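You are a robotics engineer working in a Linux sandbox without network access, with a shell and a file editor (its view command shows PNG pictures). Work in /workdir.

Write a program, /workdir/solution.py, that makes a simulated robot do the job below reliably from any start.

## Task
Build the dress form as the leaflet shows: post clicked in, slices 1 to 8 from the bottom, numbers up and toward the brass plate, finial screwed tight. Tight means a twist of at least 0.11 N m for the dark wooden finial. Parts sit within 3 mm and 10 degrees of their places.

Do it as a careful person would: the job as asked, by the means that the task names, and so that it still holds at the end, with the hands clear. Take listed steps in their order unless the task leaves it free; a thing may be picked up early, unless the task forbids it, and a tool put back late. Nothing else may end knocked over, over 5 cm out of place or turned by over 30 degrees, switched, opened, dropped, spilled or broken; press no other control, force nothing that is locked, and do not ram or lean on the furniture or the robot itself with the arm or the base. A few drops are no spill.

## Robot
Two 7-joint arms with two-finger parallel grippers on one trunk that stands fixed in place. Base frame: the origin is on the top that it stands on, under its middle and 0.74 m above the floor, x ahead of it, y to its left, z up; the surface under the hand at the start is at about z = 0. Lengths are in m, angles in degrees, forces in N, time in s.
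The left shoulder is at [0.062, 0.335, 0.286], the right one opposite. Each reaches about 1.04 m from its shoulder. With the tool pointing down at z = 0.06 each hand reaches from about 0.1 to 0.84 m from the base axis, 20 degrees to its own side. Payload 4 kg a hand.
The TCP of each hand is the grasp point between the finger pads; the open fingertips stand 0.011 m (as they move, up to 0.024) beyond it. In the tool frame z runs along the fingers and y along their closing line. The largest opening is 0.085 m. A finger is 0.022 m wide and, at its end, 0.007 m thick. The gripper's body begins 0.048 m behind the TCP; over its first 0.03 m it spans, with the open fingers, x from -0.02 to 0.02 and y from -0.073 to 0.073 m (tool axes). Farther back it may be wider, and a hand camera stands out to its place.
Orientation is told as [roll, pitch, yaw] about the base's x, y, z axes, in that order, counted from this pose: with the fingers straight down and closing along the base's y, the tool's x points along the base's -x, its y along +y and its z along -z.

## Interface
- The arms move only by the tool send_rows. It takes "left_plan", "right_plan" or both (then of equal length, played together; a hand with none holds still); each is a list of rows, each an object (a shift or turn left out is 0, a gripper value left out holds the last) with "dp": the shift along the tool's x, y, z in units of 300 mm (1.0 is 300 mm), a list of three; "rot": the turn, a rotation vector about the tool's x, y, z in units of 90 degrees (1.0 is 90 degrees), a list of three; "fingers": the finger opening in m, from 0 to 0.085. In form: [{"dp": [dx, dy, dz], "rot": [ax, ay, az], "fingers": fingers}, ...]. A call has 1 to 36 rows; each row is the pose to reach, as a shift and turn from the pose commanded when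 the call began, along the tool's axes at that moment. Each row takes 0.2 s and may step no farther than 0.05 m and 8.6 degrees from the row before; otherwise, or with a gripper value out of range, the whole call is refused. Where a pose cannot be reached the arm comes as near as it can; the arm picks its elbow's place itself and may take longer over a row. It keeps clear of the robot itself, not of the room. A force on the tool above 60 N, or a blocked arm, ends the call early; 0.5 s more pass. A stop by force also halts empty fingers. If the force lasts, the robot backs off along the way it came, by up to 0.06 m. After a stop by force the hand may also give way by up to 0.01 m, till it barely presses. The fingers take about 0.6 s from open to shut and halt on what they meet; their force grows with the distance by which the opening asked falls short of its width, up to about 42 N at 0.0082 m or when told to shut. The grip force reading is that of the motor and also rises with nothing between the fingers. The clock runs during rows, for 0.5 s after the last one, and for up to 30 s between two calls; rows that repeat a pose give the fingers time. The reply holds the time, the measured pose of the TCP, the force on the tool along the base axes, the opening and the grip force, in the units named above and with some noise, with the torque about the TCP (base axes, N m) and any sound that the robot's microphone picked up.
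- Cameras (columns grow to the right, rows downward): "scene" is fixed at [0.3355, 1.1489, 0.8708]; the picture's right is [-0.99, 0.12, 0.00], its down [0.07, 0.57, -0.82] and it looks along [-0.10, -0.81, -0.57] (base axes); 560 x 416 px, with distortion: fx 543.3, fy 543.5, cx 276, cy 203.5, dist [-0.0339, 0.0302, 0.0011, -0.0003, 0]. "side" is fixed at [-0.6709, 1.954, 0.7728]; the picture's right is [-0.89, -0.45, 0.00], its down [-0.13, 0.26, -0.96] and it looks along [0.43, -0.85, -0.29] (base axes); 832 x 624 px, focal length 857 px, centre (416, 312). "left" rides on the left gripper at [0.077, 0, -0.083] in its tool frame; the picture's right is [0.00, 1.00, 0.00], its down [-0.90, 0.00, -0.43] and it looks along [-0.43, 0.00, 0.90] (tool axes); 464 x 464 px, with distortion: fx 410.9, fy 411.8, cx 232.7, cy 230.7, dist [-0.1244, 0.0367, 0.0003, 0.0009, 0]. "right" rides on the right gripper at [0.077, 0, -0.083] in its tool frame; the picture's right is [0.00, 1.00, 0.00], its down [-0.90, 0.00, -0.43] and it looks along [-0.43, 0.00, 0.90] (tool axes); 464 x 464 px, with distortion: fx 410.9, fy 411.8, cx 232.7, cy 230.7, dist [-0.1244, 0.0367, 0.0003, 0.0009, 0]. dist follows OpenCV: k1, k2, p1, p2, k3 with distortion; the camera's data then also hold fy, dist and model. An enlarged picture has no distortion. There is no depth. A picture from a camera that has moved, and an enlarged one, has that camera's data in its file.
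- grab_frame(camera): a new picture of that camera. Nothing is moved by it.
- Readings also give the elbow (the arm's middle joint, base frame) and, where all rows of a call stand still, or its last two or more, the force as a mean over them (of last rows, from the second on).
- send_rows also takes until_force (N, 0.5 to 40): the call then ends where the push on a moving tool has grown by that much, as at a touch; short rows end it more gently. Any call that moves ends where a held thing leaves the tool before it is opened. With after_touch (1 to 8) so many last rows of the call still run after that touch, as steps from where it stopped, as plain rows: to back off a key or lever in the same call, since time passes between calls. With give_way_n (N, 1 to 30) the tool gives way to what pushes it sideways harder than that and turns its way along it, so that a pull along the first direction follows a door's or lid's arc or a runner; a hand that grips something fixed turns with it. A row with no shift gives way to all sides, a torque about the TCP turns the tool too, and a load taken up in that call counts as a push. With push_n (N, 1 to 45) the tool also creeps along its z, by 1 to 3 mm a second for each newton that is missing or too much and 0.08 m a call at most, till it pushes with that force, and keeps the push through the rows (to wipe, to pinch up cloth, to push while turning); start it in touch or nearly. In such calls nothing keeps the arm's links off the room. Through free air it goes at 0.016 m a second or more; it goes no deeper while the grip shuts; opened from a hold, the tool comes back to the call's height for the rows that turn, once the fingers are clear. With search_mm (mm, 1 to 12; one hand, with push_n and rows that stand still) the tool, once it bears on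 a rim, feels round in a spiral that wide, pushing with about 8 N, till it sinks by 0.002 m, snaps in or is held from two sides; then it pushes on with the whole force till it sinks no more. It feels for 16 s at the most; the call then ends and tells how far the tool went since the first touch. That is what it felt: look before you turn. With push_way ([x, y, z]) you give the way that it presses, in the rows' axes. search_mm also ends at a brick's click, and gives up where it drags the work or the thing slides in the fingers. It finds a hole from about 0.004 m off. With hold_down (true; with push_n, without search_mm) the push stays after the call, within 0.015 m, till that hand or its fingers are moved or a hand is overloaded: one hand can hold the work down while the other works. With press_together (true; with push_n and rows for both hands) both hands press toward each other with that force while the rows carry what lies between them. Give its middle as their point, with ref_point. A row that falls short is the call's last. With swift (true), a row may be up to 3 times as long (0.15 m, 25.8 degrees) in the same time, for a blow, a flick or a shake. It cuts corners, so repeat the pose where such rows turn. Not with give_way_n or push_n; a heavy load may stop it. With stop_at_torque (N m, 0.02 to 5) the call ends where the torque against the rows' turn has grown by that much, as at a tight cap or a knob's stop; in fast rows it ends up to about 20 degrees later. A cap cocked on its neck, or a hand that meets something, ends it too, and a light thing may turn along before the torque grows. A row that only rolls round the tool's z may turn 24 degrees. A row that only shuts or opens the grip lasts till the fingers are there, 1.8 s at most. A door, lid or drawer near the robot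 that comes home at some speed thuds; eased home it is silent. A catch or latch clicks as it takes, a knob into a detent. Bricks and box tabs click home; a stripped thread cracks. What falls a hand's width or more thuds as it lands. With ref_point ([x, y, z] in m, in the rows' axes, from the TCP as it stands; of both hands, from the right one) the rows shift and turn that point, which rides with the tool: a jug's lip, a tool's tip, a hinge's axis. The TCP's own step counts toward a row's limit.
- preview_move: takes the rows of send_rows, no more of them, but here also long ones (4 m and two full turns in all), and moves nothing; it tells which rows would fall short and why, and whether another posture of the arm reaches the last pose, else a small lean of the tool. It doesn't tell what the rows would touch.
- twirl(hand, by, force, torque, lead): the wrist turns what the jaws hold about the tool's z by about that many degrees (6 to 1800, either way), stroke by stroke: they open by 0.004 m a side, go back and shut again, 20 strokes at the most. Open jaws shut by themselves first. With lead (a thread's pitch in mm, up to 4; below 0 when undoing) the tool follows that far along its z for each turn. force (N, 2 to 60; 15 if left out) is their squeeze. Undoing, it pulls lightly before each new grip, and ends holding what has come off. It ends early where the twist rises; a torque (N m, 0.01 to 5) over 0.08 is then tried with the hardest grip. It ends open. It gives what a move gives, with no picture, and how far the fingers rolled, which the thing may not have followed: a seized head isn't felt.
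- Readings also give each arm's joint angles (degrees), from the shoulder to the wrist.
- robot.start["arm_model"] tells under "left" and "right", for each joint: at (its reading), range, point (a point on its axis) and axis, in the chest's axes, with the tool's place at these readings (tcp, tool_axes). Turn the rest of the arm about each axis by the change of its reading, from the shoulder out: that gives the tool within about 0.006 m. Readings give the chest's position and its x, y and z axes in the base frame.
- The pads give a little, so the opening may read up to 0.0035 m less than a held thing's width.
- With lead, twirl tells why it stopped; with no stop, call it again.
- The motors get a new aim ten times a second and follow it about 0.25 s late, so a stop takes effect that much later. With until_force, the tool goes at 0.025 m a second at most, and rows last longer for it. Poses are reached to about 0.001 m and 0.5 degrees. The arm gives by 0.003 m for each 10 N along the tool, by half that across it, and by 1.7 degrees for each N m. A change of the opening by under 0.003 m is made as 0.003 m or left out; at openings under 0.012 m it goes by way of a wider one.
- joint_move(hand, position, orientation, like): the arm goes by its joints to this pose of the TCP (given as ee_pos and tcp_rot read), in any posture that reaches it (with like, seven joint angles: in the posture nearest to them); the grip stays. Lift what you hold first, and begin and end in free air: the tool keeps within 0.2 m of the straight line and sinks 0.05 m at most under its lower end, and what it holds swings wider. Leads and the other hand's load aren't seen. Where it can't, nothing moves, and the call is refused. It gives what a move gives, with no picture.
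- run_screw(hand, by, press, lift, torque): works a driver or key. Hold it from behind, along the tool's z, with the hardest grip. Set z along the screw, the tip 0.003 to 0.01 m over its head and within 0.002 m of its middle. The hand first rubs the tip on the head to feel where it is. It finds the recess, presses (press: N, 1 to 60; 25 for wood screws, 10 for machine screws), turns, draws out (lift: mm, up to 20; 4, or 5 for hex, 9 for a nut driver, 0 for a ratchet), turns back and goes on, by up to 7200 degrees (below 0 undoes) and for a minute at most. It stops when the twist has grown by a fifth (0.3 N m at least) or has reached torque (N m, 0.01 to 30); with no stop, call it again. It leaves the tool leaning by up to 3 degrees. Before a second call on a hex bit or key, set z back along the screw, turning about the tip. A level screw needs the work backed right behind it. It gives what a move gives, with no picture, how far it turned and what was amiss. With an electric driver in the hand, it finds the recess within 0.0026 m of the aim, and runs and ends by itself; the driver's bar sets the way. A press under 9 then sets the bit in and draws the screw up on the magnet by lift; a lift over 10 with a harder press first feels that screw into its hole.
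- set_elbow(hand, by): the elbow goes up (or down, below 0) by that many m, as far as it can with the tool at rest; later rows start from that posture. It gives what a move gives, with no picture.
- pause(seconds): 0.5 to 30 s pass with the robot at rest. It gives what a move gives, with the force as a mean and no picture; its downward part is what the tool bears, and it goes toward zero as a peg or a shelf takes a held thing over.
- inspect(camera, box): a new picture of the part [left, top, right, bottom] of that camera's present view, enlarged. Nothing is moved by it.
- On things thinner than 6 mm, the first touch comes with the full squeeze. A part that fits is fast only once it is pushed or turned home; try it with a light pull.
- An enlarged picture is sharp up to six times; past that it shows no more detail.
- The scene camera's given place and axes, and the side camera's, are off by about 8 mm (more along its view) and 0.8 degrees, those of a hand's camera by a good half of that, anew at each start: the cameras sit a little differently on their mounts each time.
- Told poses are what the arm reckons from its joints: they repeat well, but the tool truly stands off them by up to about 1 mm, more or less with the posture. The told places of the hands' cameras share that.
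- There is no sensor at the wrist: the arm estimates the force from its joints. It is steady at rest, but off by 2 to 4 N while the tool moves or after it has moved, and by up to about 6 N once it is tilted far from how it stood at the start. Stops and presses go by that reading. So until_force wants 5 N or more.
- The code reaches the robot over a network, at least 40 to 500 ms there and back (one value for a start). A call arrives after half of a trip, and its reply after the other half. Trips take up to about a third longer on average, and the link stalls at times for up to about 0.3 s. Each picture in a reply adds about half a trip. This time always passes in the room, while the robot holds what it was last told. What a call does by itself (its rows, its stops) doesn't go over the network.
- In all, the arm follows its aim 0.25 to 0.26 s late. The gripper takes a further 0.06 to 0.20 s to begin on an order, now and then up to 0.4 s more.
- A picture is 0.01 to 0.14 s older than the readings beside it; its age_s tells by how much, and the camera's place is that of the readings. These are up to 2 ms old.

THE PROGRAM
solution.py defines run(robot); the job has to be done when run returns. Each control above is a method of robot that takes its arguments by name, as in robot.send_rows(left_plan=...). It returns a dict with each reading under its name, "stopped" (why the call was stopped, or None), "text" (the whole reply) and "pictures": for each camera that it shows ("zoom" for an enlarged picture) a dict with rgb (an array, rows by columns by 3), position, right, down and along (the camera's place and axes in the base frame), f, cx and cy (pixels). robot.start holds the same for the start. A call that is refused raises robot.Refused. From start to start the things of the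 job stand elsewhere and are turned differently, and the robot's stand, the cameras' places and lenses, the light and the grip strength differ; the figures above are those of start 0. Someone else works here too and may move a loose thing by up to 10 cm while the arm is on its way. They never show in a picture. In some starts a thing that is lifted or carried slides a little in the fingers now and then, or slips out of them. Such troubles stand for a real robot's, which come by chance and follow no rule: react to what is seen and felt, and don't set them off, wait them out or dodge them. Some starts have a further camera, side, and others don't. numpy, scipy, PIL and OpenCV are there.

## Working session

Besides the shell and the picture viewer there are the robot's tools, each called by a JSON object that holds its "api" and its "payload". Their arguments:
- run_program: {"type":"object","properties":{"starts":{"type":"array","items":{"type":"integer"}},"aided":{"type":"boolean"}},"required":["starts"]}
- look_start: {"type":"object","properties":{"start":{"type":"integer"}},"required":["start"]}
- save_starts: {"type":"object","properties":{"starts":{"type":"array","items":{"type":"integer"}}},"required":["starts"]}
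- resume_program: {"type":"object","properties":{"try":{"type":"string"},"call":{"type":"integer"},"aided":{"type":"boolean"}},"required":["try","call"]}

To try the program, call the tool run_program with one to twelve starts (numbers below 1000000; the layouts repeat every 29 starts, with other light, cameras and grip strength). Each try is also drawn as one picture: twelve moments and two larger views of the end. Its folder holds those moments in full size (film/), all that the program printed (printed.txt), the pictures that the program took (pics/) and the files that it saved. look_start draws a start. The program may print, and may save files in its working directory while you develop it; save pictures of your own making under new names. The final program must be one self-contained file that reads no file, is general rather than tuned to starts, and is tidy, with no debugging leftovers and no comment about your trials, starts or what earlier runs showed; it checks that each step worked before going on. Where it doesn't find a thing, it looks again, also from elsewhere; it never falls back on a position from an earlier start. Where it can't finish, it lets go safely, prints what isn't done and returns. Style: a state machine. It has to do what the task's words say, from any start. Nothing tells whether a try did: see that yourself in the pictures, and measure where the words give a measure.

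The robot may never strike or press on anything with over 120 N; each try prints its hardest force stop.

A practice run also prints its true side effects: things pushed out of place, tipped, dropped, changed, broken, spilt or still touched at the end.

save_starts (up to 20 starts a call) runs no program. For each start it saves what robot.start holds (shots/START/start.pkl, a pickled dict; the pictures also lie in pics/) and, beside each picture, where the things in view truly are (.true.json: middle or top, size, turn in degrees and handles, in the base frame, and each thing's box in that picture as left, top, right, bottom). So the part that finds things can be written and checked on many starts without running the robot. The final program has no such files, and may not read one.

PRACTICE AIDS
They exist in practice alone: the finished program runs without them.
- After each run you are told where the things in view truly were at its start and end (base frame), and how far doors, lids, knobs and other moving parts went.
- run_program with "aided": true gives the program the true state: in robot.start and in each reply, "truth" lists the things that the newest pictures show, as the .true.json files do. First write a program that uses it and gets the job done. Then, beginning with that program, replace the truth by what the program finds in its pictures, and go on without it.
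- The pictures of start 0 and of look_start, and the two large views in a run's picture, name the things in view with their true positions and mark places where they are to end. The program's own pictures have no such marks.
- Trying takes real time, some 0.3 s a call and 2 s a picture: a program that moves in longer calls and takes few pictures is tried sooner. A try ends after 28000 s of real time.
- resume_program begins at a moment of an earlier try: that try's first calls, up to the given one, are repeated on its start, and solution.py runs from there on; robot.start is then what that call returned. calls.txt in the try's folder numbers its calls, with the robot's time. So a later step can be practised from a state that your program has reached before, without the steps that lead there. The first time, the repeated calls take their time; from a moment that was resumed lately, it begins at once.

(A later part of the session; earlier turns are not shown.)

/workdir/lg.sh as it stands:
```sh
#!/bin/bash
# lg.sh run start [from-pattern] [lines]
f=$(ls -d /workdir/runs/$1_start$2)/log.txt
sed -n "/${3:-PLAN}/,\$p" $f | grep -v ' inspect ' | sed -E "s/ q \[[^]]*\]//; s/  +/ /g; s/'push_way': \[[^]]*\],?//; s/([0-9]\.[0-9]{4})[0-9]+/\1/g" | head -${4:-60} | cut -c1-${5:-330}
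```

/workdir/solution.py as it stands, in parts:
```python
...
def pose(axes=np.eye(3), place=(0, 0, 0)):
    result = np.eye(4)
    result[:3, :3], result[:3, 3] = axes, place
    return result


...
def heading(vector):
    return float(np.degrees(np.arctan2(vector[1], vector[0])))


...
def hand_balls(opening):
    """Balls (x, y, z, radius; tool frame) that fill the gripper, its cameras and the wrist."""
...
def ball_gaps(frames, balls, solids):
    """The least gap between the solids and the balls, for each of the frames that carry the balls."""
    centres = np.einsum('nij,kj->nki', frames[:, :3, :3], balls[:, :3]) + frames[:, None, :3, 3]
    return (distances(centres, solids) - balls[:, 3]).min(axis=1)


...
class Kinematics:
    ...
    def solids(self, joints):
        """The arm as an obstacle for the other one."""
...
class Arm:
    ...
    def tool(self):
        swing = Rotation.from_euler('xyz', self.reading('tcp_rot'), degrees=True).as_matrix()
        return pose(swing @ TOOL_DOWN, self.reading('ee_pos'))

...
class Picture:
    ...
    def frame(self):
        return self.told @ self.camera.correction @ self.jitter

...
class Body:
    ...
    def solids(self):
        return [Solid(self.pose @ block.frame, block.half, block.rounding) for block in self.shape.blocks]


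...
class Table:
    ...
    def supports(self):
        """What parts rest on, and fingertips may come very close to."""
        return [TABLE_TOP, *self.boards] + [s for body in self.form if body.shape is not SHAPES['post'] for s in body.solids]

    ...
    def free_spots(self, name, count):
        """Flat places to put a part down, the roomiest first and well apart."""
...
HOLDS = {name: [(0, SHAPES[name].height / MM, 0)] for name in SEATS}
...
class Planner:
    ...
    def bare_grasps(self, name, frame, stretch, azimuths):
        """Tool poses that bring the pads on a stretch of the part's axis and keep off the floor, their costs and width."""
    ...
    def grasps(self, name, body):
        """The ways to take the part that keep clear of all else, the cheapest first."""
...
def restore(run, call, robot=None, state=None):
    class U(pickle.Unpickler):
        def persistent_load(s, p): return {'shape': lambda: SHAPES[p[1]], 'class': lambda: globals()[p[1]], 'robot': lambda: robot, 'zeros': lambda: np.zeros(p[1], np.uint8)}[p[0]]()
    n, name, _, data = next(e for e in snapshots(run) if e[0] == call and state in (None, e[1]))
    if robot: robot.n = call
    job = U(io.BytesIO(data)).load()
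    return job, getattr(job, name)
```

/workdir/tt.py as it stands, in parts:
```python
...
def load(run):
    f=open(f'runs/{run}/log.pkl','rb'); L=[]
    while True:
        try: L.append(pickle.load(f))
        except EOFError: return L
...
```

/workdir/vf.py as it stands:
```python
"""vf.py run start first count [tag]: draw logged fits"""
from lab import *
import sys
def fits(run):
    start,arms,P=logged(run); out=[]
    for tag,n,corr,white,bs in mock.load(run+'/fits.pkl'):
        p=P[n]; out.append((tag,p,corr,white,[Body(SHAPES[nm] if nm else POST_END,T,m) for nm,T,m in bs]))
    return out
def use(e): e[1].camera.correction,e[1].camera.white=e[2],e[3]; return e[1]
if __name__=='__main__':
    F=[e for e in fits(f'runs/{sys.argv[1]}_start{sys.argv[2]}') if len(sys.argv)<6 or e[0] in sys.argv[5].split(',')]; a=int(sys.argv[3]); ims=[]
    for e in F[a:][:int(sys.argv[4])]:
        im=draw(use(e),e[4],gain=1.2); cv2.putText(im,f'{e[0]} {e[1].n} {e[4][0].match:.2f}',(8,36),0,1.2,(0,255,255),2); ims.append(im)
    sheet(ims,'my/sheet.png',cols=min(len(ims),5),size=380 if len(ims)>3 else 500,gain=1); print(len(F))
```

```bash
cd /workdir && ./lg.sh 019 156 'PLAN slice 1' 70 300; echo ======; ./lg.sh 019 157 'PLAN slice 3' 60 300
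```

```text
PLAN slice 1 right lean -35 cost 179 rest [0.379 0.432 0. ] [ 2.5907 1. 22.1582] 0.074
STATE approach slice 1 146
 147 send_ r 348.0 [0.2619, 0.0088, 0.1024] [-0.6, -49.7, -42.1] F [0.6, 0.3, 0.7] w 0.0739 0.2 
 148 joint r 349.7 [0.2637, 0.0282, 0.1118] [4.5, -47.2, -46.5] F [2.3, 0.7, -1.2] w 0.0739 0.0 dq 0 
 149 joint r 351.2 [0.3739, 0.0581, 0.1441] [18.1, -37.5, -62.1] F [-0.3, -1.3, -1.0] w 0.0739 0.0 dq 0 
 150 joint r 353.2 [0.4669, -0.0421, 0.1792] [22.6, -29.2, -94.2] F [0.4, 0.5, -0.2] w 0.0739 0.0 dq 0 
 151 joint r 355.3 [0.4608, -0.2399, 0.1423] [18.0, -22.6, -134.1] F [0.0, 1.9, -1.6] w 0.0739 0.0 dq 1 
 152 joint r 358.2 [0.2815, -0.3704, 0.0966] [-0.3, -34.9, 179.1] F [3.0, 1.4, -2.0] w 0.0739 0.0 dq 0 
look 0.87 [-0.2201 -0.298 0. ] [ 0. 0. -0.3226] tilt 0
STATE take slice 1 153
 154 send_ r 360.2 [0.2724, -0.371, 0.0682] [-0.2, -35.0, 179.2] F [1.0, 0.4, 0.0] w 0.0739 0.0 
 155 send_ r 362.6 [0.26, -0.3709, 0.0299] [-0.2, -35.0, 179.2] F [0.0, 1.3, 0.2] w 0.0739 0.1 {'until_force': 7.0} 
 156 send_ r 364.5 [0.2604, -0.3711, 0.0304] [-0.1, -35.0, 179.1] F [0.2, 0.9, 0.4] w 0.0577 40.2 
 157 send_ r 366.5 [0.2598, -0.371, 0.1005] [-0.2, -34.9, 179.2] F [-0.2, -0.9, -0.7] w 0.0577 39.9 
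STATE put_down slice 1 157
 158 joint r 369.5 [0.4546, -0.1445, 0.16] [-4.3, -1.5, 170.3] F [0.9, -1.7, -1.9] w 0.0577 40.1 dq 1 
 159 joint r 371.7 [0.4548, 0.0567, 0.1273] [-17.8, -11.2, 152.4] F [1.5, -0.8, -2.4] w 0.0577 40.0 dq 0 
 160 joint r 375.4 [0.5254, 0.2815, 0.1511] [-18.9, -26.2, 113.5] F [1.3, -2.7, -2.1] w 0.0577 39.6 dq 2 
 161 joint r 377.7 [0.3802, 0.4292, 0.0917] [-0.1, -34.8, 90.0] F [1.5, 1.0, -1.1] w 0.0577 40.2 dq 1 
in hand 0.84 [-0.4281 -0.2288 -0.2368] [ 0.0305 0.0896 -0.3605]
 163 send_ r 379.5 [0.3803, 0.4291, 0.0347] [-0.1, -34.8, 89.9] F [1.7, 0.2, -1.2] w 0.0577 39.9 
 164 send_ r 381.8 [0.3805, 0.4296, 0.0225] [-0.1, -34.8, 90.0] F [1.6, -1.1, -0.5] w 0.0577 39.9 {'until_force': 7.0} 
 165 send_ r 383.3 [0.3804, 0.4296, 0.0212] [-0.1, -34.8, 90.0] F [1.4, -1.4, -1.0] w 0.0679 0.1 
 166 send_ r 384.9 [0.38, 0.4078, 0.0879] [-0.1, -34.8, 90.0] F [-0.1, -1.6, -1.0] w 0.0679 0.1 
put down 0.83 [0.3806 0.4326 0.0094] 0.0546
STATE choose slice 1 167
PLAN slice 1 left lean -40 cost 60 rest None [-2.9033 1. 21.9892] 0.074
STATE approach slice 1 167
 168 send_ l 387.1 [0.3399, 0.4006, 0.6602] [0.1, 54.8, 180.0] F [1.0, -0.5, -1.8] w 0.0745 0.1 
 169 joint r 389.9 [0.555, 0.2002, 0.487] [14.6, -52.7, 58.7] F [0.4, -1.3, -2.3] w 0.0679 0.0 dq 1 
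 170 joint r 393.2 [0.482, -0.2244, 0.6679] [31.7, -54.8, 8.0] F [1.8, 0.9, -2.2] w 0.0679 0.1 dq 2 
 171 joint r 395.7 [0.3398, -0.4081, 0.6599] [0.0, -55.0, -0.2] F [1.6, -0.3, -0.9] w 0.0679 0.1 dq 1 
 172 joint l 398.3 [0.4631, 0.4754, 0.3607] [21.9, 6.8, -137.2] F [1.2, -1.4, -0.1] w 0.0745 0.1 dq 5 
 173 joint l 401.0 [0.3799, 0.4592, 0.0869] [0.0, -40.0, -90.1] F [1.0, -0.5, -1.7] w 0.0745 0.0 dq 1 
look 0.83 [0.725 2.2823 0. ] [0. 0. 0.2497] tilt 0
STATE take slice 1 174
 175 send_ l 402.7 [0.3815, 0.4513, 0.0591] [0.0, -40.1, -90.3] F [-0.4, -0.7, -2.2] w 0.0745 0.1 
 176 send_ l 405.1 [0.3813, 0.4374, 0.0216] [0.1, -40.0, -90.3] F [0.7, 0.1, -2.2] w 0.0745 0.2 {'until_force': 7.0} 
 177 send_ l 407.1 [0.3814, 0.4374, 0.0224] [0.1, -39.9, -90.3] F [0.6, -0.2, -1.6] w 0.0577 40.0 
 178 send_ l 409.1 [0.3812, 0.4382, 0.0918] [0.1, -39.8, -90.3] F [0.1, 0.1, -2.3] w 0.0577 39.9 
in hand 0.87 [-0.0597 -0.356 0.1037] [ 0.1759 -0.2149 0.0087]
STATE carry slice 1 179
 180 joint l 412.2 [0.4834, 0.21, 0.248] [17.5, -29.9, -138.3] F [-0.7, -3.5, 0.3] w 0.0493 0.1 dq 17 ['heard: thud', 'stopped (left hand): the held thing left the tool; the commanded pose is now the measured one']
TROUBLE slice 1 the left arm was stopped on its way
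STATE recover slice 1 180
 181 send_ l 413.5 [0.4842, 0.2181, 0.2431] [17.1, -30.0, -136.9] F [-0.2, 1.0, -2.1] w 0.0679 0.0 
STATE choose slice 1 181
STATE search slice 1 181
 182 joint l 416.4 [0.4552, 0.2063, 0.4417] [-0.2, 25.7, 179.9] F [1.2, 0.3, -1.5] w 0.0679 0.0 dq 8 
 185 joint l 421.1 [0.5747, 0.0762, 0.3578] [-9.7, -0.7, 147.9] F [1.4, 0.8, -0.7] w 0.0679 0.1 dq 2 
STATE choose slice 1 187
TROUBLE slice 1 there is no way to take it
STATE recover slice 1 187
STATE choose slice 1 187
STATE search slice 1 187
 188 joint l 426.0 [0.5116, 0.212, 0.4421] [0.0, 25.5, 180.0] F [0.8, -1.2, -0.8] w 0.0684 0.1 dq 3 
 191 joint l 430.0 [0.5407, 0.3754, 0.3584] [11.9, -0.2, -117.2] F [-0.6, -0.9, -0.6] w 0.0684 0.1 dq 2 
STATE choose slice 1 193
TROUBLE slice 1 there is no way to take it
STATE recover slice 1 193
STATE choose slice 1 193
STATE search slice 1 193
 194 joint l 434.5 [0.5112, 0.2115, 0.4411] [-0.2, 25.5, 180.0] F [1.1, 0.4, -3.0] w 0.0679 0.1 dq 4 
 197 joint l 438.2 [0.4745, 0.0466, 0.3489] [-27.7, 14.4, 140.2] F [1.8, -0.8, -1.7] w 0.0679 0.0 dq 2 
STATE choose slice 1 199
TROUBLE slice 1 there is no way to take it
STATE recover slice 1 199
STATE choose slice 1 199
STATE search slice 1 199
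 200 joint l 442.6 [0.5105, 0.2121, 0.4422] [-0.2, 25.5, 179.8] F [1.1, -0.3, -1.3] w 0.0679 0.1 dq 2 
======
PLAN slice 3 left lean 0 cost 157 rest [0.5209 0.2481 0. ] [ 0. 1. 20.1134] 0.068
STATE approach slice 3 186
 187 send_ l 457.9 [0.2781, -0.2211, 0.1601] [-0.3, -39.6, -170.1] F [-1.2, -2.3, -1.3] w 0.0673 0.0 
 188 joint l 460.4 [0.4022, -0.1536, 0.1064] [6.0, -11.2, 179.0] F [-0.7, -0.4, -0.1] w 0.0673 0.0 dq 0 
 189 joint l 462.9 [0.253, -0.0888, 0.0984] [-0.1, 0.1, 146.5] F [-0.2, -1.0, -0.3] w 0.0673 0.0 dq 1 
look 0.8 [ 0.5955 -0.261 0. ] [0. 0. 0.1175] tilt 0
STATE take slice 3 190
 191 send_ l 465.0 [0.2542, -0.0885, 0.0682] [-0.1, 0.0, 146.6] F [-0.9, 0.0, 0.4] w 0.0673 0.0 
 192 send_ l 467.7 [0.2544, -0.089, 0.0282] [-0.1, 0.0, 146.6] F [-0.4, -0.5, 1.4] w 0.0673 0.1 {'until_force': 7.0} 
 193 send_ l 469.2 [0.2544, -0.0894, 0.0288] [0.0, 0.0, 146.6] F [-0.5, -0.9, 2.1] w 0.0508 37.0 
 194 send_ l 471.1 [0.2541, -0.0886, 0.0924] [-0.1, 0.1, 146.6] F [-1.2, -0.8, -0.1] w 0.0381 0.1 ['stopped in row 6 (left hand): the held thing left the tool; the commanded pose is now the measured one']
TROUBLE slice 3 it slipped out of the fingers
STATE recover slice 3 194
 195 send_ l 472.4 [0.2541, -0.0886, 0.0925] [-0.1, 0.0, 146.6] F [-1.0, -1.0, -0.1] w 0.0611 0.0 
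STATE choose slice 3 195
STATE search slice 3 195
 196 joint l 475.2 [0.2274, -0.0528, 0.4504] [-0.1, 25.6, 120.0] F [-0.5, -1.1, 0.5] w 0.0611 0.2 dq 1 
 200 joint l 486.6 [0.1932, -0.0356, 0.4626] [-4.2, 23.0, 113.3] F [0.0, 0.7, 1.3] w 0.0611 0.1 dq 1 
 201 joint l 489.7 [-0.1081, 0.1133, 0.5087] [-11.7, 35.8, 113.6] F [0.8, 0.4, 1.1] w 0.0611 0.2 dq 1 
 202 joint l 493.4 [-0.0583, -0.1903, 0.3473] [-29.2, 41.7, 119.2] F [0.2, 1.1, 1.5] w 0.0611 0.0 dq 1 
 203 joint l 495.6 [0.0483, -0.1552, 0.3399] [-30.0, 37.8, 133.7] F [-0.7, 0.5, 0.7] w 0.0611 0.1 dq 1 
STATE choose slice 3 206
PLAN slice 3 right lean -50 cost 171 rest [0.521 0.2476 0. ] [-8.1303 1. 21.8909] 0.068
STATE approach slice 3 206
 207 send_ r 506.2 [0.3405, -0.6127, 0.6603] [0.0, 55.0, -179.9] F [0.6, -2.6, 2.5] w 0.0679 0.1 
TROUBLE slice 3 no clear way for the left arm
STATE recover slice 3 207
STATE choose slice 3 207
PLAN slice 3 left lean 25 cost 248 rest [0.3809 0.2271 0. ] [ 2.3723 1. 23.0182] 0.068
STATE approach slice 3 207
 208 send_ l 524.2 [0.05, -0.1554, 0.3397] [-30.1, 37.7, 133.7] F [-0.8, 0.5, 1.0] w 0.0679 0.1 
 209 joint r 525.4 [0.3405, -0.6127, 0.6603] [0.0, 55.0, -179.9] F [0.6, -2.6, 2.5] w 0.0679 0.1 dq 2 
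TROUBLE slice 3 no clear way for the left arm
STATE recover slice 3 209
STATE choose slice 3 209
PLAN slice 3 right lean -40 cost 299 rest [ 0.2805 -0.6532 0. ] [-3.6082 1. 22.8293] 0.068
STATE approach slice 3 209
 210 send_ r 542.9 [0.3405, -0.6127, 0.6603] [0.0, 55.0, -179.9] F [0.5, -2.6, 2.6] w 0.0679 0.0 
TROUBLE slice 3 no clear way for the left arm
STATE recover slice 3 210
STATE choose slice 3 210
PLAN slice 3 left lean -5 cost 386 rest [ 0.4009 -0.1929 0. ] [-0.4892 1. 21.0013] 0.068
STATE approach slice 3 210
 211 send_ l 559.7 [0.0499, -0.1553, 0.3398] [-30.0, 37.7, 133.7] F [-0.8, 0.6, 1.0] w 0.0679 0.1 
 212 joint r 560.8 [0.3405, -0.6127, 0.6603] [0.0, 55.0, -179.9] F [0.6, -2.5, 2.5] w 0.0679 0.1 dq 2 
TROUBLE slice 3 no clear way for the left arm
STATE recover slice 3 212
STATE choose slice 3 212
PLAN slice 3 right lean 60 cost 399 rest [0.381 0.2276 0. ] [-9.1915 1. 20.333 ] 0.068
STATE approach slice 3 212
 213 send_ r 577.9 [0.3405, -0.6127, 0.6603] [0.0, 55.0, -179.9] F [0.5, -2.6, 2.5] w 0.0679 0.1 
TROUBLE slice 3 no clear way for the left arm
STATE recover slice 3 213
STATE choose slice 3 213
PLAN slice 3 left lean 35 cost 437 rest [0.5191 0.2481 0. ] [ 3.2197 1. 23.0565] 0.068
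STATE approach slice 3 213
 214 send_ l 595.5 [0.0498, -0.1553, 0.3398] [-30.0, 37.7, 133.7] F [-0.9, 0.6, 1.0] w 0.0679 0.0 
 215 joint r 596.6 [0.3405, -0.6127, 0.6603] [0.0, 55.0, -179.9] F [0.6, -2.5, 2.5] w 0.0679 0.1 dq 2 
TROUBLE slice 3 no clear way for the left arm
STATE recover slice 3 215
```

```bash
cd /workdir && export OMP_NUM_THREADS=1 OPENBLAS_NUM_THREADS=1 && cat > t30.py <<'E'
import sys; sys.path.insert(0,'/workdir')
import os; os.chdir('/tmp')
from solution import *
import solution as S
job,st=restore('019_start156',187,state='choose')
t=job.table
b=t.loose['slice 1']; print(b.middle,b.tilt,b.match,heading(b.pose[:3,0]))
print('far',t.far_end,'leaflet',t.leaflet.frame[:3,3],t.leaflet.half)
print('clutter',[(s.frame[:3,3],s.half) for s in t.clutter])
print('pegs',[(s.frame[:3,3]) for s in t.pegs])
print('boards',[(s.frame[:3,3],s.half) for s in t.boards])
g=job.planner.grasps('slice 1',b); print(len(g))
for x in g[:10]: print(x.cost,x.tool[:3,3],x.tool[:3,2])
print({n:b.middle for n,b in t.loose.items()})
print(t.free_spots('slice 1',4))
E
python3 t30.py; ls runs/019_start156/ runs/019_start156/film; cat vg.py | head -30
```

```text
[0.5396 0.2146 0.009 ] 0.0 0.765726632832757 -145.3228209916606
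far 0.7301895185115072 leaflet [ 0.6902 -0.031   0.0887] (0.17, 0.214, 0.1)
clutter []
pegs [array([ 0.4523, -0.2755,  0.0085]), array([ 0.4492, -0.1955,  0.0085])]
boards [(array([ 0.3613, -0.2731,  0.    ]), (np.float64(0.13332650065422058), np.float64(0.12661431729793549), 0.008)), (array([0.3594, 0.1942, 0.    ]), (np.float64(0.1283179223537445), np.float64(0.12806034088134766), 0.008))]
0
{'slice 6': array([ 0.3732, -0.3419,  0.017 ]), 'slice 4': array([ 0.3628, -0.2166,  0.017 ]), 'slice 8': array([ 0.2761, -0.1935,  0.017 ]), 'disc': array([ 0.5014, -0.3867,  0.0106]), 'neck': array([ 0.4827, -0.2535,  0.017 ]), 'finial': array([ 0.5039, -0.2107,  0.0145]), 'slice 2': array([0.3578, 0.2459, 0.017 ]), 'slice 5': array([0.2393, 0.2486, 0.017 ]), 'slice 3': array([0.2431, 0.1261, 0.017 ]), 'slice 7': array([0.36  , 0.1323, 0.017 ]), 'holder': array([0.4517, 0.2546, 0.0195]), 'slice 1': array([0.5396, 0.2146, 0.009 ])}
[array([0.38 , 0.432, 0.   ]), array([ 0.22 , -0.468,  0.   ]), array([0.22 , 0.432, 0.   ]), array([0.52 , 0.452, 0.   ])]
runs/019_start156/:
calls.txt
film
film.png
fits.pkl
log.pkl
log.txt
pics
printed.txt
snaps.pkl
solution.py

runs/019_start156/film:
00_0s.png
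01_21s.png
02_46s.png
03_66s.png
04_111s.png
05_144s.png
06_197s.png
07_248s.png
08_295s.png
09_353s.png
10_439s.png
11_488s.png
"""vg.py run:start:tag:name:k ... : draw the k-th logged fit with this tag of that part"""
from vf import *
import functools
@functools.lru_cache(None)
def F(run,st): return fits(f'runs/{run}_start{st}')
def pick(spec):
    run,st,tag,name,k=spec.split(':'); name={'s%d'%i:'slice %d'%i for i in range(1,9)}.get(name,name)
    L=F(run,st); out=[]; cur=None
    for e in L:
        nm=next((n for n,s in SHAPES.items() if s is e[4][0].shape),'post')
        if e[0]=='look': cur=nm
        if e[0]==tag and (cur if tag=='top' else nm)==name: out.append(e)
    return out[int(k)]
if __name__=='__main__':
    ims=[]
    for spec in sys.argv[1:]:
        e=pick(spec); im=draw(use(e),e[4],gain=1.2); cv2.putText(im,f'{spec[4:]} {e[4][0].match:.2f}',(8,36),0,1.1,(0,255,255),2); ims.append(im)
    sheet(ims,'my/sheet.png',cols=min(len(ims),4),size=400 if len(ims)>3 else 500,gain=1)
```

View /workdir/runs/019_start156/film.png

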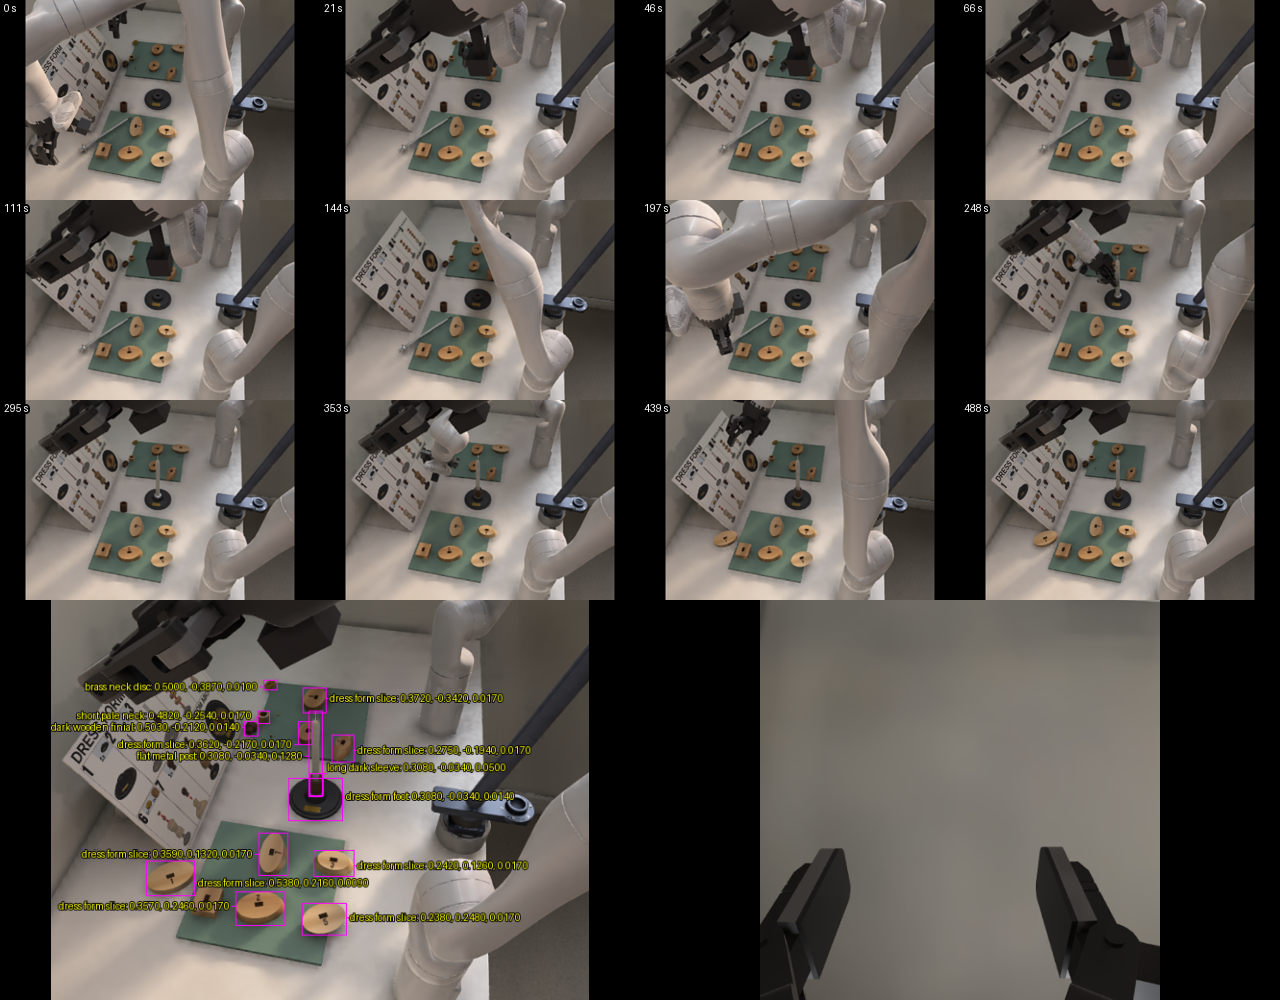

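```bash
cd /workdir && grep -n "def find_leaflet" -A32 src/g_finding.py; cat src/e_shapes.py | head -135; python3 - <<'E'
import json,glob
for f in glob.glob('/workdir/shots/11/pics/*scene*.true.json'):
    for e in json.load(open(f)):
        if 'leaflet' in json.dumps(e): print(e)
E
```

```text
240:def find_leaflet(pictures):
241-    """The leaflet as a solid, from the print that two pictures of its face have in common."""
242-    detector = cv2.SIFT_create(contrastThreshold=0.02)
243-    (keys_a, marks_a), (keys_b, marks_b) = (
244-        detector.detectAndCompute(np.uint8(p.rgb.mean(axis=2)), p.open_view) for p in pictures)
245-    if min(len(keys_a), len(keys_b)) < 30:
246-        return None
247-    eyes, points = [picture.frame[:3, 3] for picture in pictures], []
248-    for pair in cv2.BFMatcher(crossCheck=True).match(marks_a, marks_b):
249-        a, b = pictures[0].rays(keys_a[pair.queryIdx].pt), pictures[1].rays(keys_b[pair.trainIdx].pt)
250-        (far, _, gap), *_ = np.linalg.lstsq(np.column_stack([a, -b, unit(np.cross(a, b))]), eyes[1] - eyes[0])
251-        if abs(gap) < 2.5 * MM and far > 0.2:
252-            points.append(eyes[0] + far * a)
253-    points = np.array([point for point in points if point[2] > 0.015]).reshape(-1, 3)
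254-    if len(points) < 30:
255-        return None
256-    planes = points[np.random.default_rng(0).integers(len(points), size=(300, 3))]
257-    normals = unit(np.cross(planes[:, 1] - planes[:, 0], planes[:, 2] - planes[:, 0]))
258-    near = np.abs(points @ normals.T - (planes[:, 0] * normals).sum(axis=1)) < 3 * MM
259-    face = points[near[:, (near.sum(axis=0) * normals.any(axis=1)).argmax()]]
260-    if len(face) < 25:
261-        return None
262-    middle = face.mean(axis=0)
263-    normal = np.linalg.svd(face - middle, full_matrices=False)[2][2]
264-    axes = axes_along(normal * np.sign(normal[2]), Z)
265-    sideways = (face - middle) @ axes[:, 1]
266-    foot_line = middle - axes[:, 0] * middle[2] / axes[2, 0] + axes[:, 1] * (sideways.min() + sideways.max()) / 2
267-    width = LEAFLET_WIDTH / 2 + max(0.004, (LEAFLET_WIDTH - np.ptp(sideways)) / 2 - 0.01)
268-    return Solid(pose(axes, foot_line + axes @ (0.16, 0, -0.1)), (0.17, width, 0.1))
269-
270-
271-def find_boards(picture):
272-    """The green boards that the picture shows whole."""


# --------------------------------------------------------------------------------------------------------------
# The shapes of the parts. A part's frame has its origin in the middle of its underside, z up along the post and
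# x along the slot; the brass plate and the numbers lie toward -y. The rings of a shape are given in millimetres.
# --------------------------------------------------------------------------------------------------------------

AROUND = np.radians(np.arange(0, 360, 9))
CIRCLE = np.column_stack([np.cos(AROUND), np.sin(AROUND)])
SQUARE = CIRCLE / np.abs(CIRCLE).max(axis=1, keepdims=True)


def oval(z, length, width=None, forward=0.0, outline=CIRCLE):
    points = outline * (length / 2, (length if width is None else width) / 2) - (0, forward)
    return np.column_stack([points, np.full(len(points), z)]) * MM


def oblong(z, length, width, forward=0.0):
    return oval(z, length, width, forward, SQUARE)


def block_about(rings):
    points = np.vstack(rings)
    low, high = points.min(axis=0), points.max(axis=0)
    middle, half = (low + high) / 2, (high - low) / 2
    cornered = (np.abs(points - middle) > 0.95 * half).all(axis=1).any()
    return Solid(pose(place=middle), half, 0.0 if cornered else half[:2].min())


class Shape:
    """Surfaces, each drawn through a list of rings that runs up its outside, and the edges that they may show."""

    def __init__(self, *surfaces):
        self.rings = np.array(surfaces[0])
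        quads, edges = [], []
        for rings in map(np.array, surfaces):
            rings = np.concatenate([rings, rings[:1]])
            ahead = np.roll(rings, -1, axis=1)
            corners = np.stack([rings[:-1], ahead[:-1], ahead[1:], rings[1:]], axis=2)
            normals = unit(np.cross(corners[:, :, 2] - corners[:, :, 0], corners[:, :, 3] - corners[:, :, 1]))
            quads.append(np.concatenate([corners, normals[:, :, None]], axis=2).reshape(-1, 5, 3))
            edges += [np.stack([rings[:-1], ahead[:-1], normals, np.roll(normals, 1, axis=0)], axis=2),
                      np.stack([rings[:-1], rings[1:], normals, np.roll(normals, 1, axis=1)], axis=2)]
        quads = np.concatenate(quads)
        self.quads, self.normals = quads[:, :4], quads[:, 4]
        start, end, left, right = np.concatenate([e.reshape(-1, 4, 3) for e in edges]).transpose(1, 0, 2)
        length, bend = np.linalg.norm(end - start, axis=1), (left * right).sum(axis=1)
        real = (bend < 0.9999) & (length > 0) & left.any(axis=1) & right.any(axis=1)
        counts = np.ceil(length / (4 * MM)).astype(int) * real
        index = np.repeat(np.arange(len(counts)), counts)
        share = np.concatenate([(np.arange(count) + 0.5) / count for count in counts])[:, None]
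        self.points, self.tangents = start[index] + share * (end - start)[index], unit(end - start)[index]
        self.sides, self.sharp = np.stack([left[index], right[index]]), bend[index] < 0.8
        self.spans = length[index] / counts[index]
        low, high = self.rings.min(axis=(0, 1)), self.rings.max(axis=(0, 1))
        self.middle, self.half, self.height = (low + high) / 2, (high - low) / 2, high[2]
        self.taper = max(np.ptp(self.rings[1, :, 1]) - np.ptp(self.rings[2, :, 1]), 0.0)
        self.blocks = [block_about(pair) for pair in zip(self.rings, self.rings[1:]) if pair[1][0, 2] > pair[0][0, 2]]

    def edges(self, eye):
        """The indices of the edge points that face an eye given in the part's frame, and which are on an outline."""
        facing = (self.sides * (eye - self.points)).sum(axis=2) > 0
        outline = facing[0] != facing[1]
        index = np.flatnonzero(outline | (facing[0] & self.sharp))
        return index, outline[index]

    def hides(self, eye, points):
        """Which of the points the shape hides from the eye, all in the part's frame."""
        front = ((eye - self.quads[:, 0]) * self.normals).sum(axis=1) > 1e-6
        corners, normals, sights = self.quads[front] - eye, self.normals[front], points - eye
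        walls = np.cross(corners, np.roll(corners, -1, axis=1))
        within = (sights @ walls.reshape(-1, 3).T).reshape(len(points), len(corners), 4).max(axis=2) <= 0
        behind = sights @ normals.T < (corners[:, 0] * normals).sum(axis=1) - 0.15 * MM
        return (within & behind).any(axis=1)


def tube(height, outer, bore):
    return Shape([oval(0, bore), oval(0, outer), oval(height, outer), oval(height, bore)])


SLOT, BAR = (15.0, 9.2), (13.7, 7.9)
TENON = [oval(0, 0), oblong(0, *BAR), oblong(20, *BAR), oval(20, 29.8), oval(23.8, 29.8), oblong(23.8, *BAR)]
STUD = [oblong(214.4, *BAR), oblong(220.5, 6.1, 6.1), oval(220.5, 5.9), oval(237.2, 5.9), oval(238.2, 4), oval(238.2, 0)]
BRASS_PLATE = [oblong(13, 0, 0, 37.2), oblong(13.1, 34, 13.8, 37.2), oblong(13.1, 0, 0, 37.2)]
BODY_CUTS = [(86, 54, 0), (90, 58, -1), (80, 52, -1), (62, 43, 0), (66, 46, 1.5), (78, 56, 4), (82, 54, 3), (92, 44, 0),
             (44, 34, 0)]
SHAPES = {
    'foot': Shape([oval(0, 0), oval(0, 116), oval(7.3, 116), oval(7.3, 104.6), oval(12, 99.5), oval(12, 50.8),
                   oval(28, 38.5), oblong(28, 14.8, 8.8), oblong(8, 14.8, 8.8), oval(8, 0)], BRASS_PLATE),
    'post': Shape(TENON + STUD),
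    'sleeve': tube(36, 30, 17.4),
    **{f'slice {number}': Shape([oblong(0, *SLOT), oval(0, *below), oval(18, *above), oblong(18, *SLOT)])
       for number, (below, above) in enumerate(zip(BODY_CUTS, BODY_CUTS[1:]), 1)},
    'neck': tube(18, 28, 17.4),
    'disc': tube(8, 32, 7.2),
    'finial': Shape([oval(0, 6.6), oval(0, 18), oval(12, 18), oval(16.4, 28), oval(28.4, 27.4), oval(34.2, 8),
                     oval(34.2, 0), oval(14, 0), oval(14, 6.6)]),
    'holder': Shape([oval(0, 0), oblong(0, 50, 45), oblong(23, 50, 45), oblong(23, 15.5, 9.5), oblong(3, 15.5, 9.5),
                     oval(3, 0)]),
}
COLLAR = Shape([oval(20, 20), oval(20, 29.8), oval(23.8, 29.8), oval(23.8, 20)])
POST_END, POST_TIP, PLATE_ALONE = Shape(TENON), Shape(STUD), Shape(BRASS_PLATE)
COLOURS = {name: {'sleeve': 'dark', 'finial': 'dark', 'disc': 'brass'}.get(name, 'pale')
           for name in SHAPES if name not in ('foot', 'post')}
ROUND = ('sleeve', 'neck', 'disc', 'finial')
REVERSIBLE = ('sleeve', 'neck', 'disc')
PLATE = np.array([0, -37.2, 13.1]) * MM
TENON_IN_HOLDER = 4 * MM

# The leaflet's order, with the height of each part's underside over that of the foot. The finial's seat is the start
# of the thread, from which it is screwed down on the disc.
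SEATS = {'post': 8 * MM, 'sleeve': 32 * MM, **{f'slice {n + 1}': (68 + 17.9 * n) * MM for n in range(8)},
         'neck': 211 * MM, 'disc': 229 * MM, 'finial': 243 * MM}
THREAD_LENGTH, THREAD_PITCH = 6 * MM, 1 * MM
POST_TOP = SEATS['post'] + SHAPES['post'].height

DIGITS = np.array([[[cell == '#' for cell in digit] for digit in line.split()] for line in """
    ....##..  ..####..  ..####..  ...####.  .######.  ..####..  .######.  ..####..
    ..####..  .######.  .######.  ..#####.  .######.  .######.  .######.  .######.
    ..####..  .######.  .######.  ..#####.  .###....  .###.##.  ....###.  .##..##.
    ...###..  .##..##.  .##..##.  ..#####.  .##.....  .##..##.  ....###.  .##..##.
    ...###..  .##..##.  ....###.  ..#####.  .######.  .##.....  ....##..  .######.
    ...###..  ....###.  ...####.  .##.###.  .######.  .#####..  ...###..  ..####..
    ...###..  ....##..  ...####.  .##.###.  .##..##.  .######.  ...###..  .######.
    ...###..  ...###..  ....###.  .##.###.  .....##.  .##..##.  ...##...  .##..##.
    ...###..  ..###...  .##..##.  .##.###.  .##..##.  .##..##.  ..###...  .##..##.
    ...###..  ..##....  .##..##.  #######.  .##..##.  .##..##.  ..###...  .##..##.
    ...###..  .####...  .######.  .######.  .######.  .######.  ..##....  .######.
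    ...###..  .######.  .######.  ....###.  .######.  .######.  ..##....  .######.
    ...###..  .######.  ..####..  ....###.  ..####..  ..####..  ..##....  ..####..
""".strip().splitlines()], float).transpose(1, 0, 2)
```

```bash
cd /workdir && cat src/a_geometry.py | sed -n 1,150p
```

```text
import itertools
import re
from contextlib import suppress
from dataclasses import dataclass, field
from functools import cached_property

import cv2
import numpy as np
from scipy import ndimage
from scipy.sparse.csgraph import dijkstra
from scipy.spatial.transform import Rotation

# --------------------------------------------------------------------------------------------------------------
# Geometry. Lengths are in metres, angles in degrees, poses are 4 x 4 matrices in the base frame.
# --------------------------------------------------------------------------------------------------------------

MM = 0.001
FAR = 0.15
X, Y, Z = np.eye(3)
TOOL_DOWN = np.diag([-1.0, 1.0, -1.0])


class Trouble(Exception):
    """A step did not work out."""


class NoWay(Trouble):
    """The arm has no clear way to where it should go; it has not moved."""


class Refusal(Trouble):
    """The robot refused a call; it has not moved."""


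def unit(v):
    return v / np.maximum(np.linalg.norm(v, axis=-1, keepdims=True), 1e-12)


def turn(axis, degrees):
    """Rotation matrices about an axis, for one angle or an array of them."""
    angle = np.radians(degrees)[..., None, None]
    cross = np.cross(np.eye(3), axis)
    return np.eye(3) + np.sin(angle) * cross + (1 - np.cos(angle)) * (cross @ cross)


def pose(axes=np.eye(3), place=(0, 0, 0)):
    result = np.eye(4)
    result[:3, :3], result[:3, 3] = axes, place
    return result


def shifted(frame, by):
    return pose(place=by) @ frame


def inverse(frame):
    return pose(frame[:3, :3].T, -frame[:3, :3].T @ frame[:3, 3])


def apply(frame, points):
    return np.asarray(points, float) @ frame[:3, :3].T + frame[:3, 3]


def rotation_vector(axes):
    return Rotation.from_matrix(axes).as_rotvec(degrees=True)


def from_rotation_vector(vector):
    return Rotation.from_rotvec(vector, degrees=True).as_matrix()


def angle_between(a, b):
    return float(np.degrees(np.arccos(np.clip(unit(a) @ unit(b), -1, 1))))


def swing_onto(old, new):
    """The least turn that brings one direction onto another."""
    return turn(unit(np.cross(old, new)), angle_between(old, new))


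def heading(vector):
    return float(np.degrees(np.arctan2(vector[1], vector[0])))


def direction(degrees):
    return turn(Z, degrees) @ X


def meeting_point(eyes, rays, near):
    """The point nearest to all the rays; where they leave it open, the one near the given point."""
    across = [np.eye(3) - np.outer(ray, ray) for ray in rays] + [0.02 * np.eye(3)]
    return np.linalg.solve(sum(across), sum(a @ eye for a, eye in zip(across, [*eyes, near])))


def axes_along(z, x_hint=X):
    """Axes with the given z, and x as near to the hint as it can be."""
    z = unit(np.asarray(z, float))
    if abs(z @ unit(x_hint)) > 0.999:
        x_hint = np.roll(x_hint, 1)
    y = unit(np.cross(z, x_hint))
    return np.column_stack([np.cross(y, z), y, z])


def hand_axes(azimuth, lean):
    """Tool axes with the wrist leaning toward the azimuth; a positive lean brings the camera over the fingers."""
    return turn(Z, azimuth) @ turn(Y, lean) @ TOOL_DOWN


def between(start, end, share):
    """The pose at that share of the straight way between two poses."""
    swing = rotation_vector(start[:3, :3].T @ end[:3, :3])
    place = start[:3, 3] + share * (end[:3, 3] - start[:3, 3])
    return pose(start[:3, :3] @ from_rotation_vector(share * swing), place)


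@dataclass
class Solid:
    """A box about the origin of its frame; rounding its upright edges makes it a cylinder or an oval."""
    frame: np.ndarray
    half: tuple
    rounding: float = 0.0


def distances(points, solids):
    """The distance of each point from the nearest of the solids, negative inside; at most FAR."""
    flat = points.reshape(-1, 3)
    nearest = np.full(len(flat), FAR)
    for solid in solids:
        out = np.abs(flat @ solid.frame[:3, :3] - solid.frame[:3, 3] @ solid.frame[:3, :3]) - solid.half
        close = np.flatnonzero((out[:, 0] < nearest) & (out[:, 1] < nearest) & (out[:, 2] < nearest))
        a, b, up = out[close, 0] + solid.rounding, out[close, 1] + solid.rounding, out[close, 2]
        side = np.hypot(np.maximum(a, 0), np.maximum(b, 0)) + np.minimum(np.maximum(a, b), 0) - solid.rounding
        gap = np.hypot(np.maximum(side, 0), np.maximum(up, 0)) + np.minimum(np.maximum(side, up), 0)
        nearest[close] = np.minimum(nearest[close], gap)
    return nearest.reshape(points.shape[:-1])


def rod(start, end, radius):
    start, end = np.asarray(start, float), np.asarray(end, float)
    length = np.linalg.norm(end - start)
    return Solid(pose(axes_along(end - start), (start + end) / 2), (radius, radius, length / 2), radius)


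def barrier(point, normal):
    """Everything behind a plane."""
    normal = np.asarray(normal, float)
    return Solid(pose(axes_along(normal), np.asarray(point) - 2 * normal), (4, 4, 2))
```

```bash
cd /workdir && export OMP_NUM_THREADS=1 OPENBLAS_NUM_THREADS=1 && grep -n "LEAFLET_WIDTH" src/*.py | head -2; python3 - <<'E'
import json,glob
f=glob.glob('/workdir/shots/11/pics/*scene*.true.json')[0]
d=json.load(open(f))
d=d if isinstance(d,list) else [v for v in d.values() if isinstance(v,list)][0]
for e in d:
    if 'leaflet' in json.dumps(e): print(e)
E
cat > t30.py <<'E'
import sys; sys.path.insert(0,'/workdir')
import os; os.chdir('/tmp')
from solution import *
import solution as S
job,st=restore('019_start156',187,state='choose')
t=job.table
b=t.loose['slice 1']
print(t.leaflet.frame)
for name,hind in (('leaflet',[t.leaflet]),('holder',t.loose['holder'].solids),('supports',t.supports())):
    tools,cost,w=job.planner.bare_grasps('slice 1',b.pose,HOLDS['slice 1'][0],(0,180))
    g=ball_gaps(tools,hand_balls(w),hind); g2=ball_gaps(tools,hand_balls(w+.008),hind)
    print(name,len(tools),np.sort(g)[::-1][[0,10,50,100]]*1000,np.sort(g2)[::-1][[0,10,50,100]]*1000)
g=ball_gaps(tools,hand_balls(w+.008),t.solids('slice 1'))
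for i in np.argsort(-g)[:8]: print(g[i]*1000,tools[i][:3,3],tools[i][:3,2],tools[i][:3,0])
E
python3 t30.py
```

```text
src/g_finding.py:7:LEAFLET_WIDTH = 0.42
src/g_finding.py:267:    width = LEAFLET_WIDTH / 2 + max(0.004, (LEAFLET_WIDTH - np.ptp(sideways)) / 2 - 0.01)
{'name': 'dress form leaflet', 'centre': [0.623, -0.03, 0.133], 'size': [0.42, 0.193, 0.265], 'yaw': -90.0, 'tilt': 0, 'foot_top_z': [0.0, 0.265], 'box': [-14, 115, 150, 335]}
[[ 0.4993 -0.0008 -0.8664  0.6902]
 [ 0.0004  1.     -0.0007 -0.031 ]
 [ 0.8664  0.      0.4993  0.0887]
 [ 0.      0.      0.      1.    ]]
leaflet 566 [-0.6703 -1.1404 -4.2601 -6.6298] [-3.0347 -3.5226 -6.6669 -9.0119]
holder 566 [41.0845 40.4043 36.4328 35.0451] [40.1497 39.4437 35.3338 33.7086]
supports 566 [11.      8.435   6.8142  6.6798] [12.6562 10.0348  8.2642  8.0025]
-5.686526439742939 [0.5487 0.2209 0.0232] [-0.63   -0.4358 -0.6428] [-0.5286 -0.3657  0.766 ]
-5.686526439742939 [0.5487 0.2209 0.0212] [-0.63   -0.4358 -0.6428] [ 0.5286  0.3657 -0.766 ]
-5.686526439742939 [0.5487 0.2209 0.0232] [-0.63   -0.4358 -0.6428] [ 0.5286  0.3657 -0.766 ]
-5.686526439742939 [0.5487 0.2209 0.0212] [-0.63   -0.4358 -0.6428] [-0.5286 -0.3657  0.766 ]
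-6.213481138593843 [0.548  0.2204 0.0217] [-0.5815 -0.4023 -0.7071] [ 0.5815  0.4023 -0.7071]
-6.213481138593843 [0.548  0.2204 0.0237] [-0.5815 -0.4023 -0.7071] [ 0.5815  0.4023 -0.7071]
-6.213481138593898 [0.548  0.2204 0.0217] [-0.5815 -0.4023 -0.7071] [-0.5815 -0.4023  0.7071]
-6.213481138593898 [0.548  0.2204 0.0237] [-0.5815 -0.4023 -0.7071] [-0.5815 -0.4023  0.7071]
```

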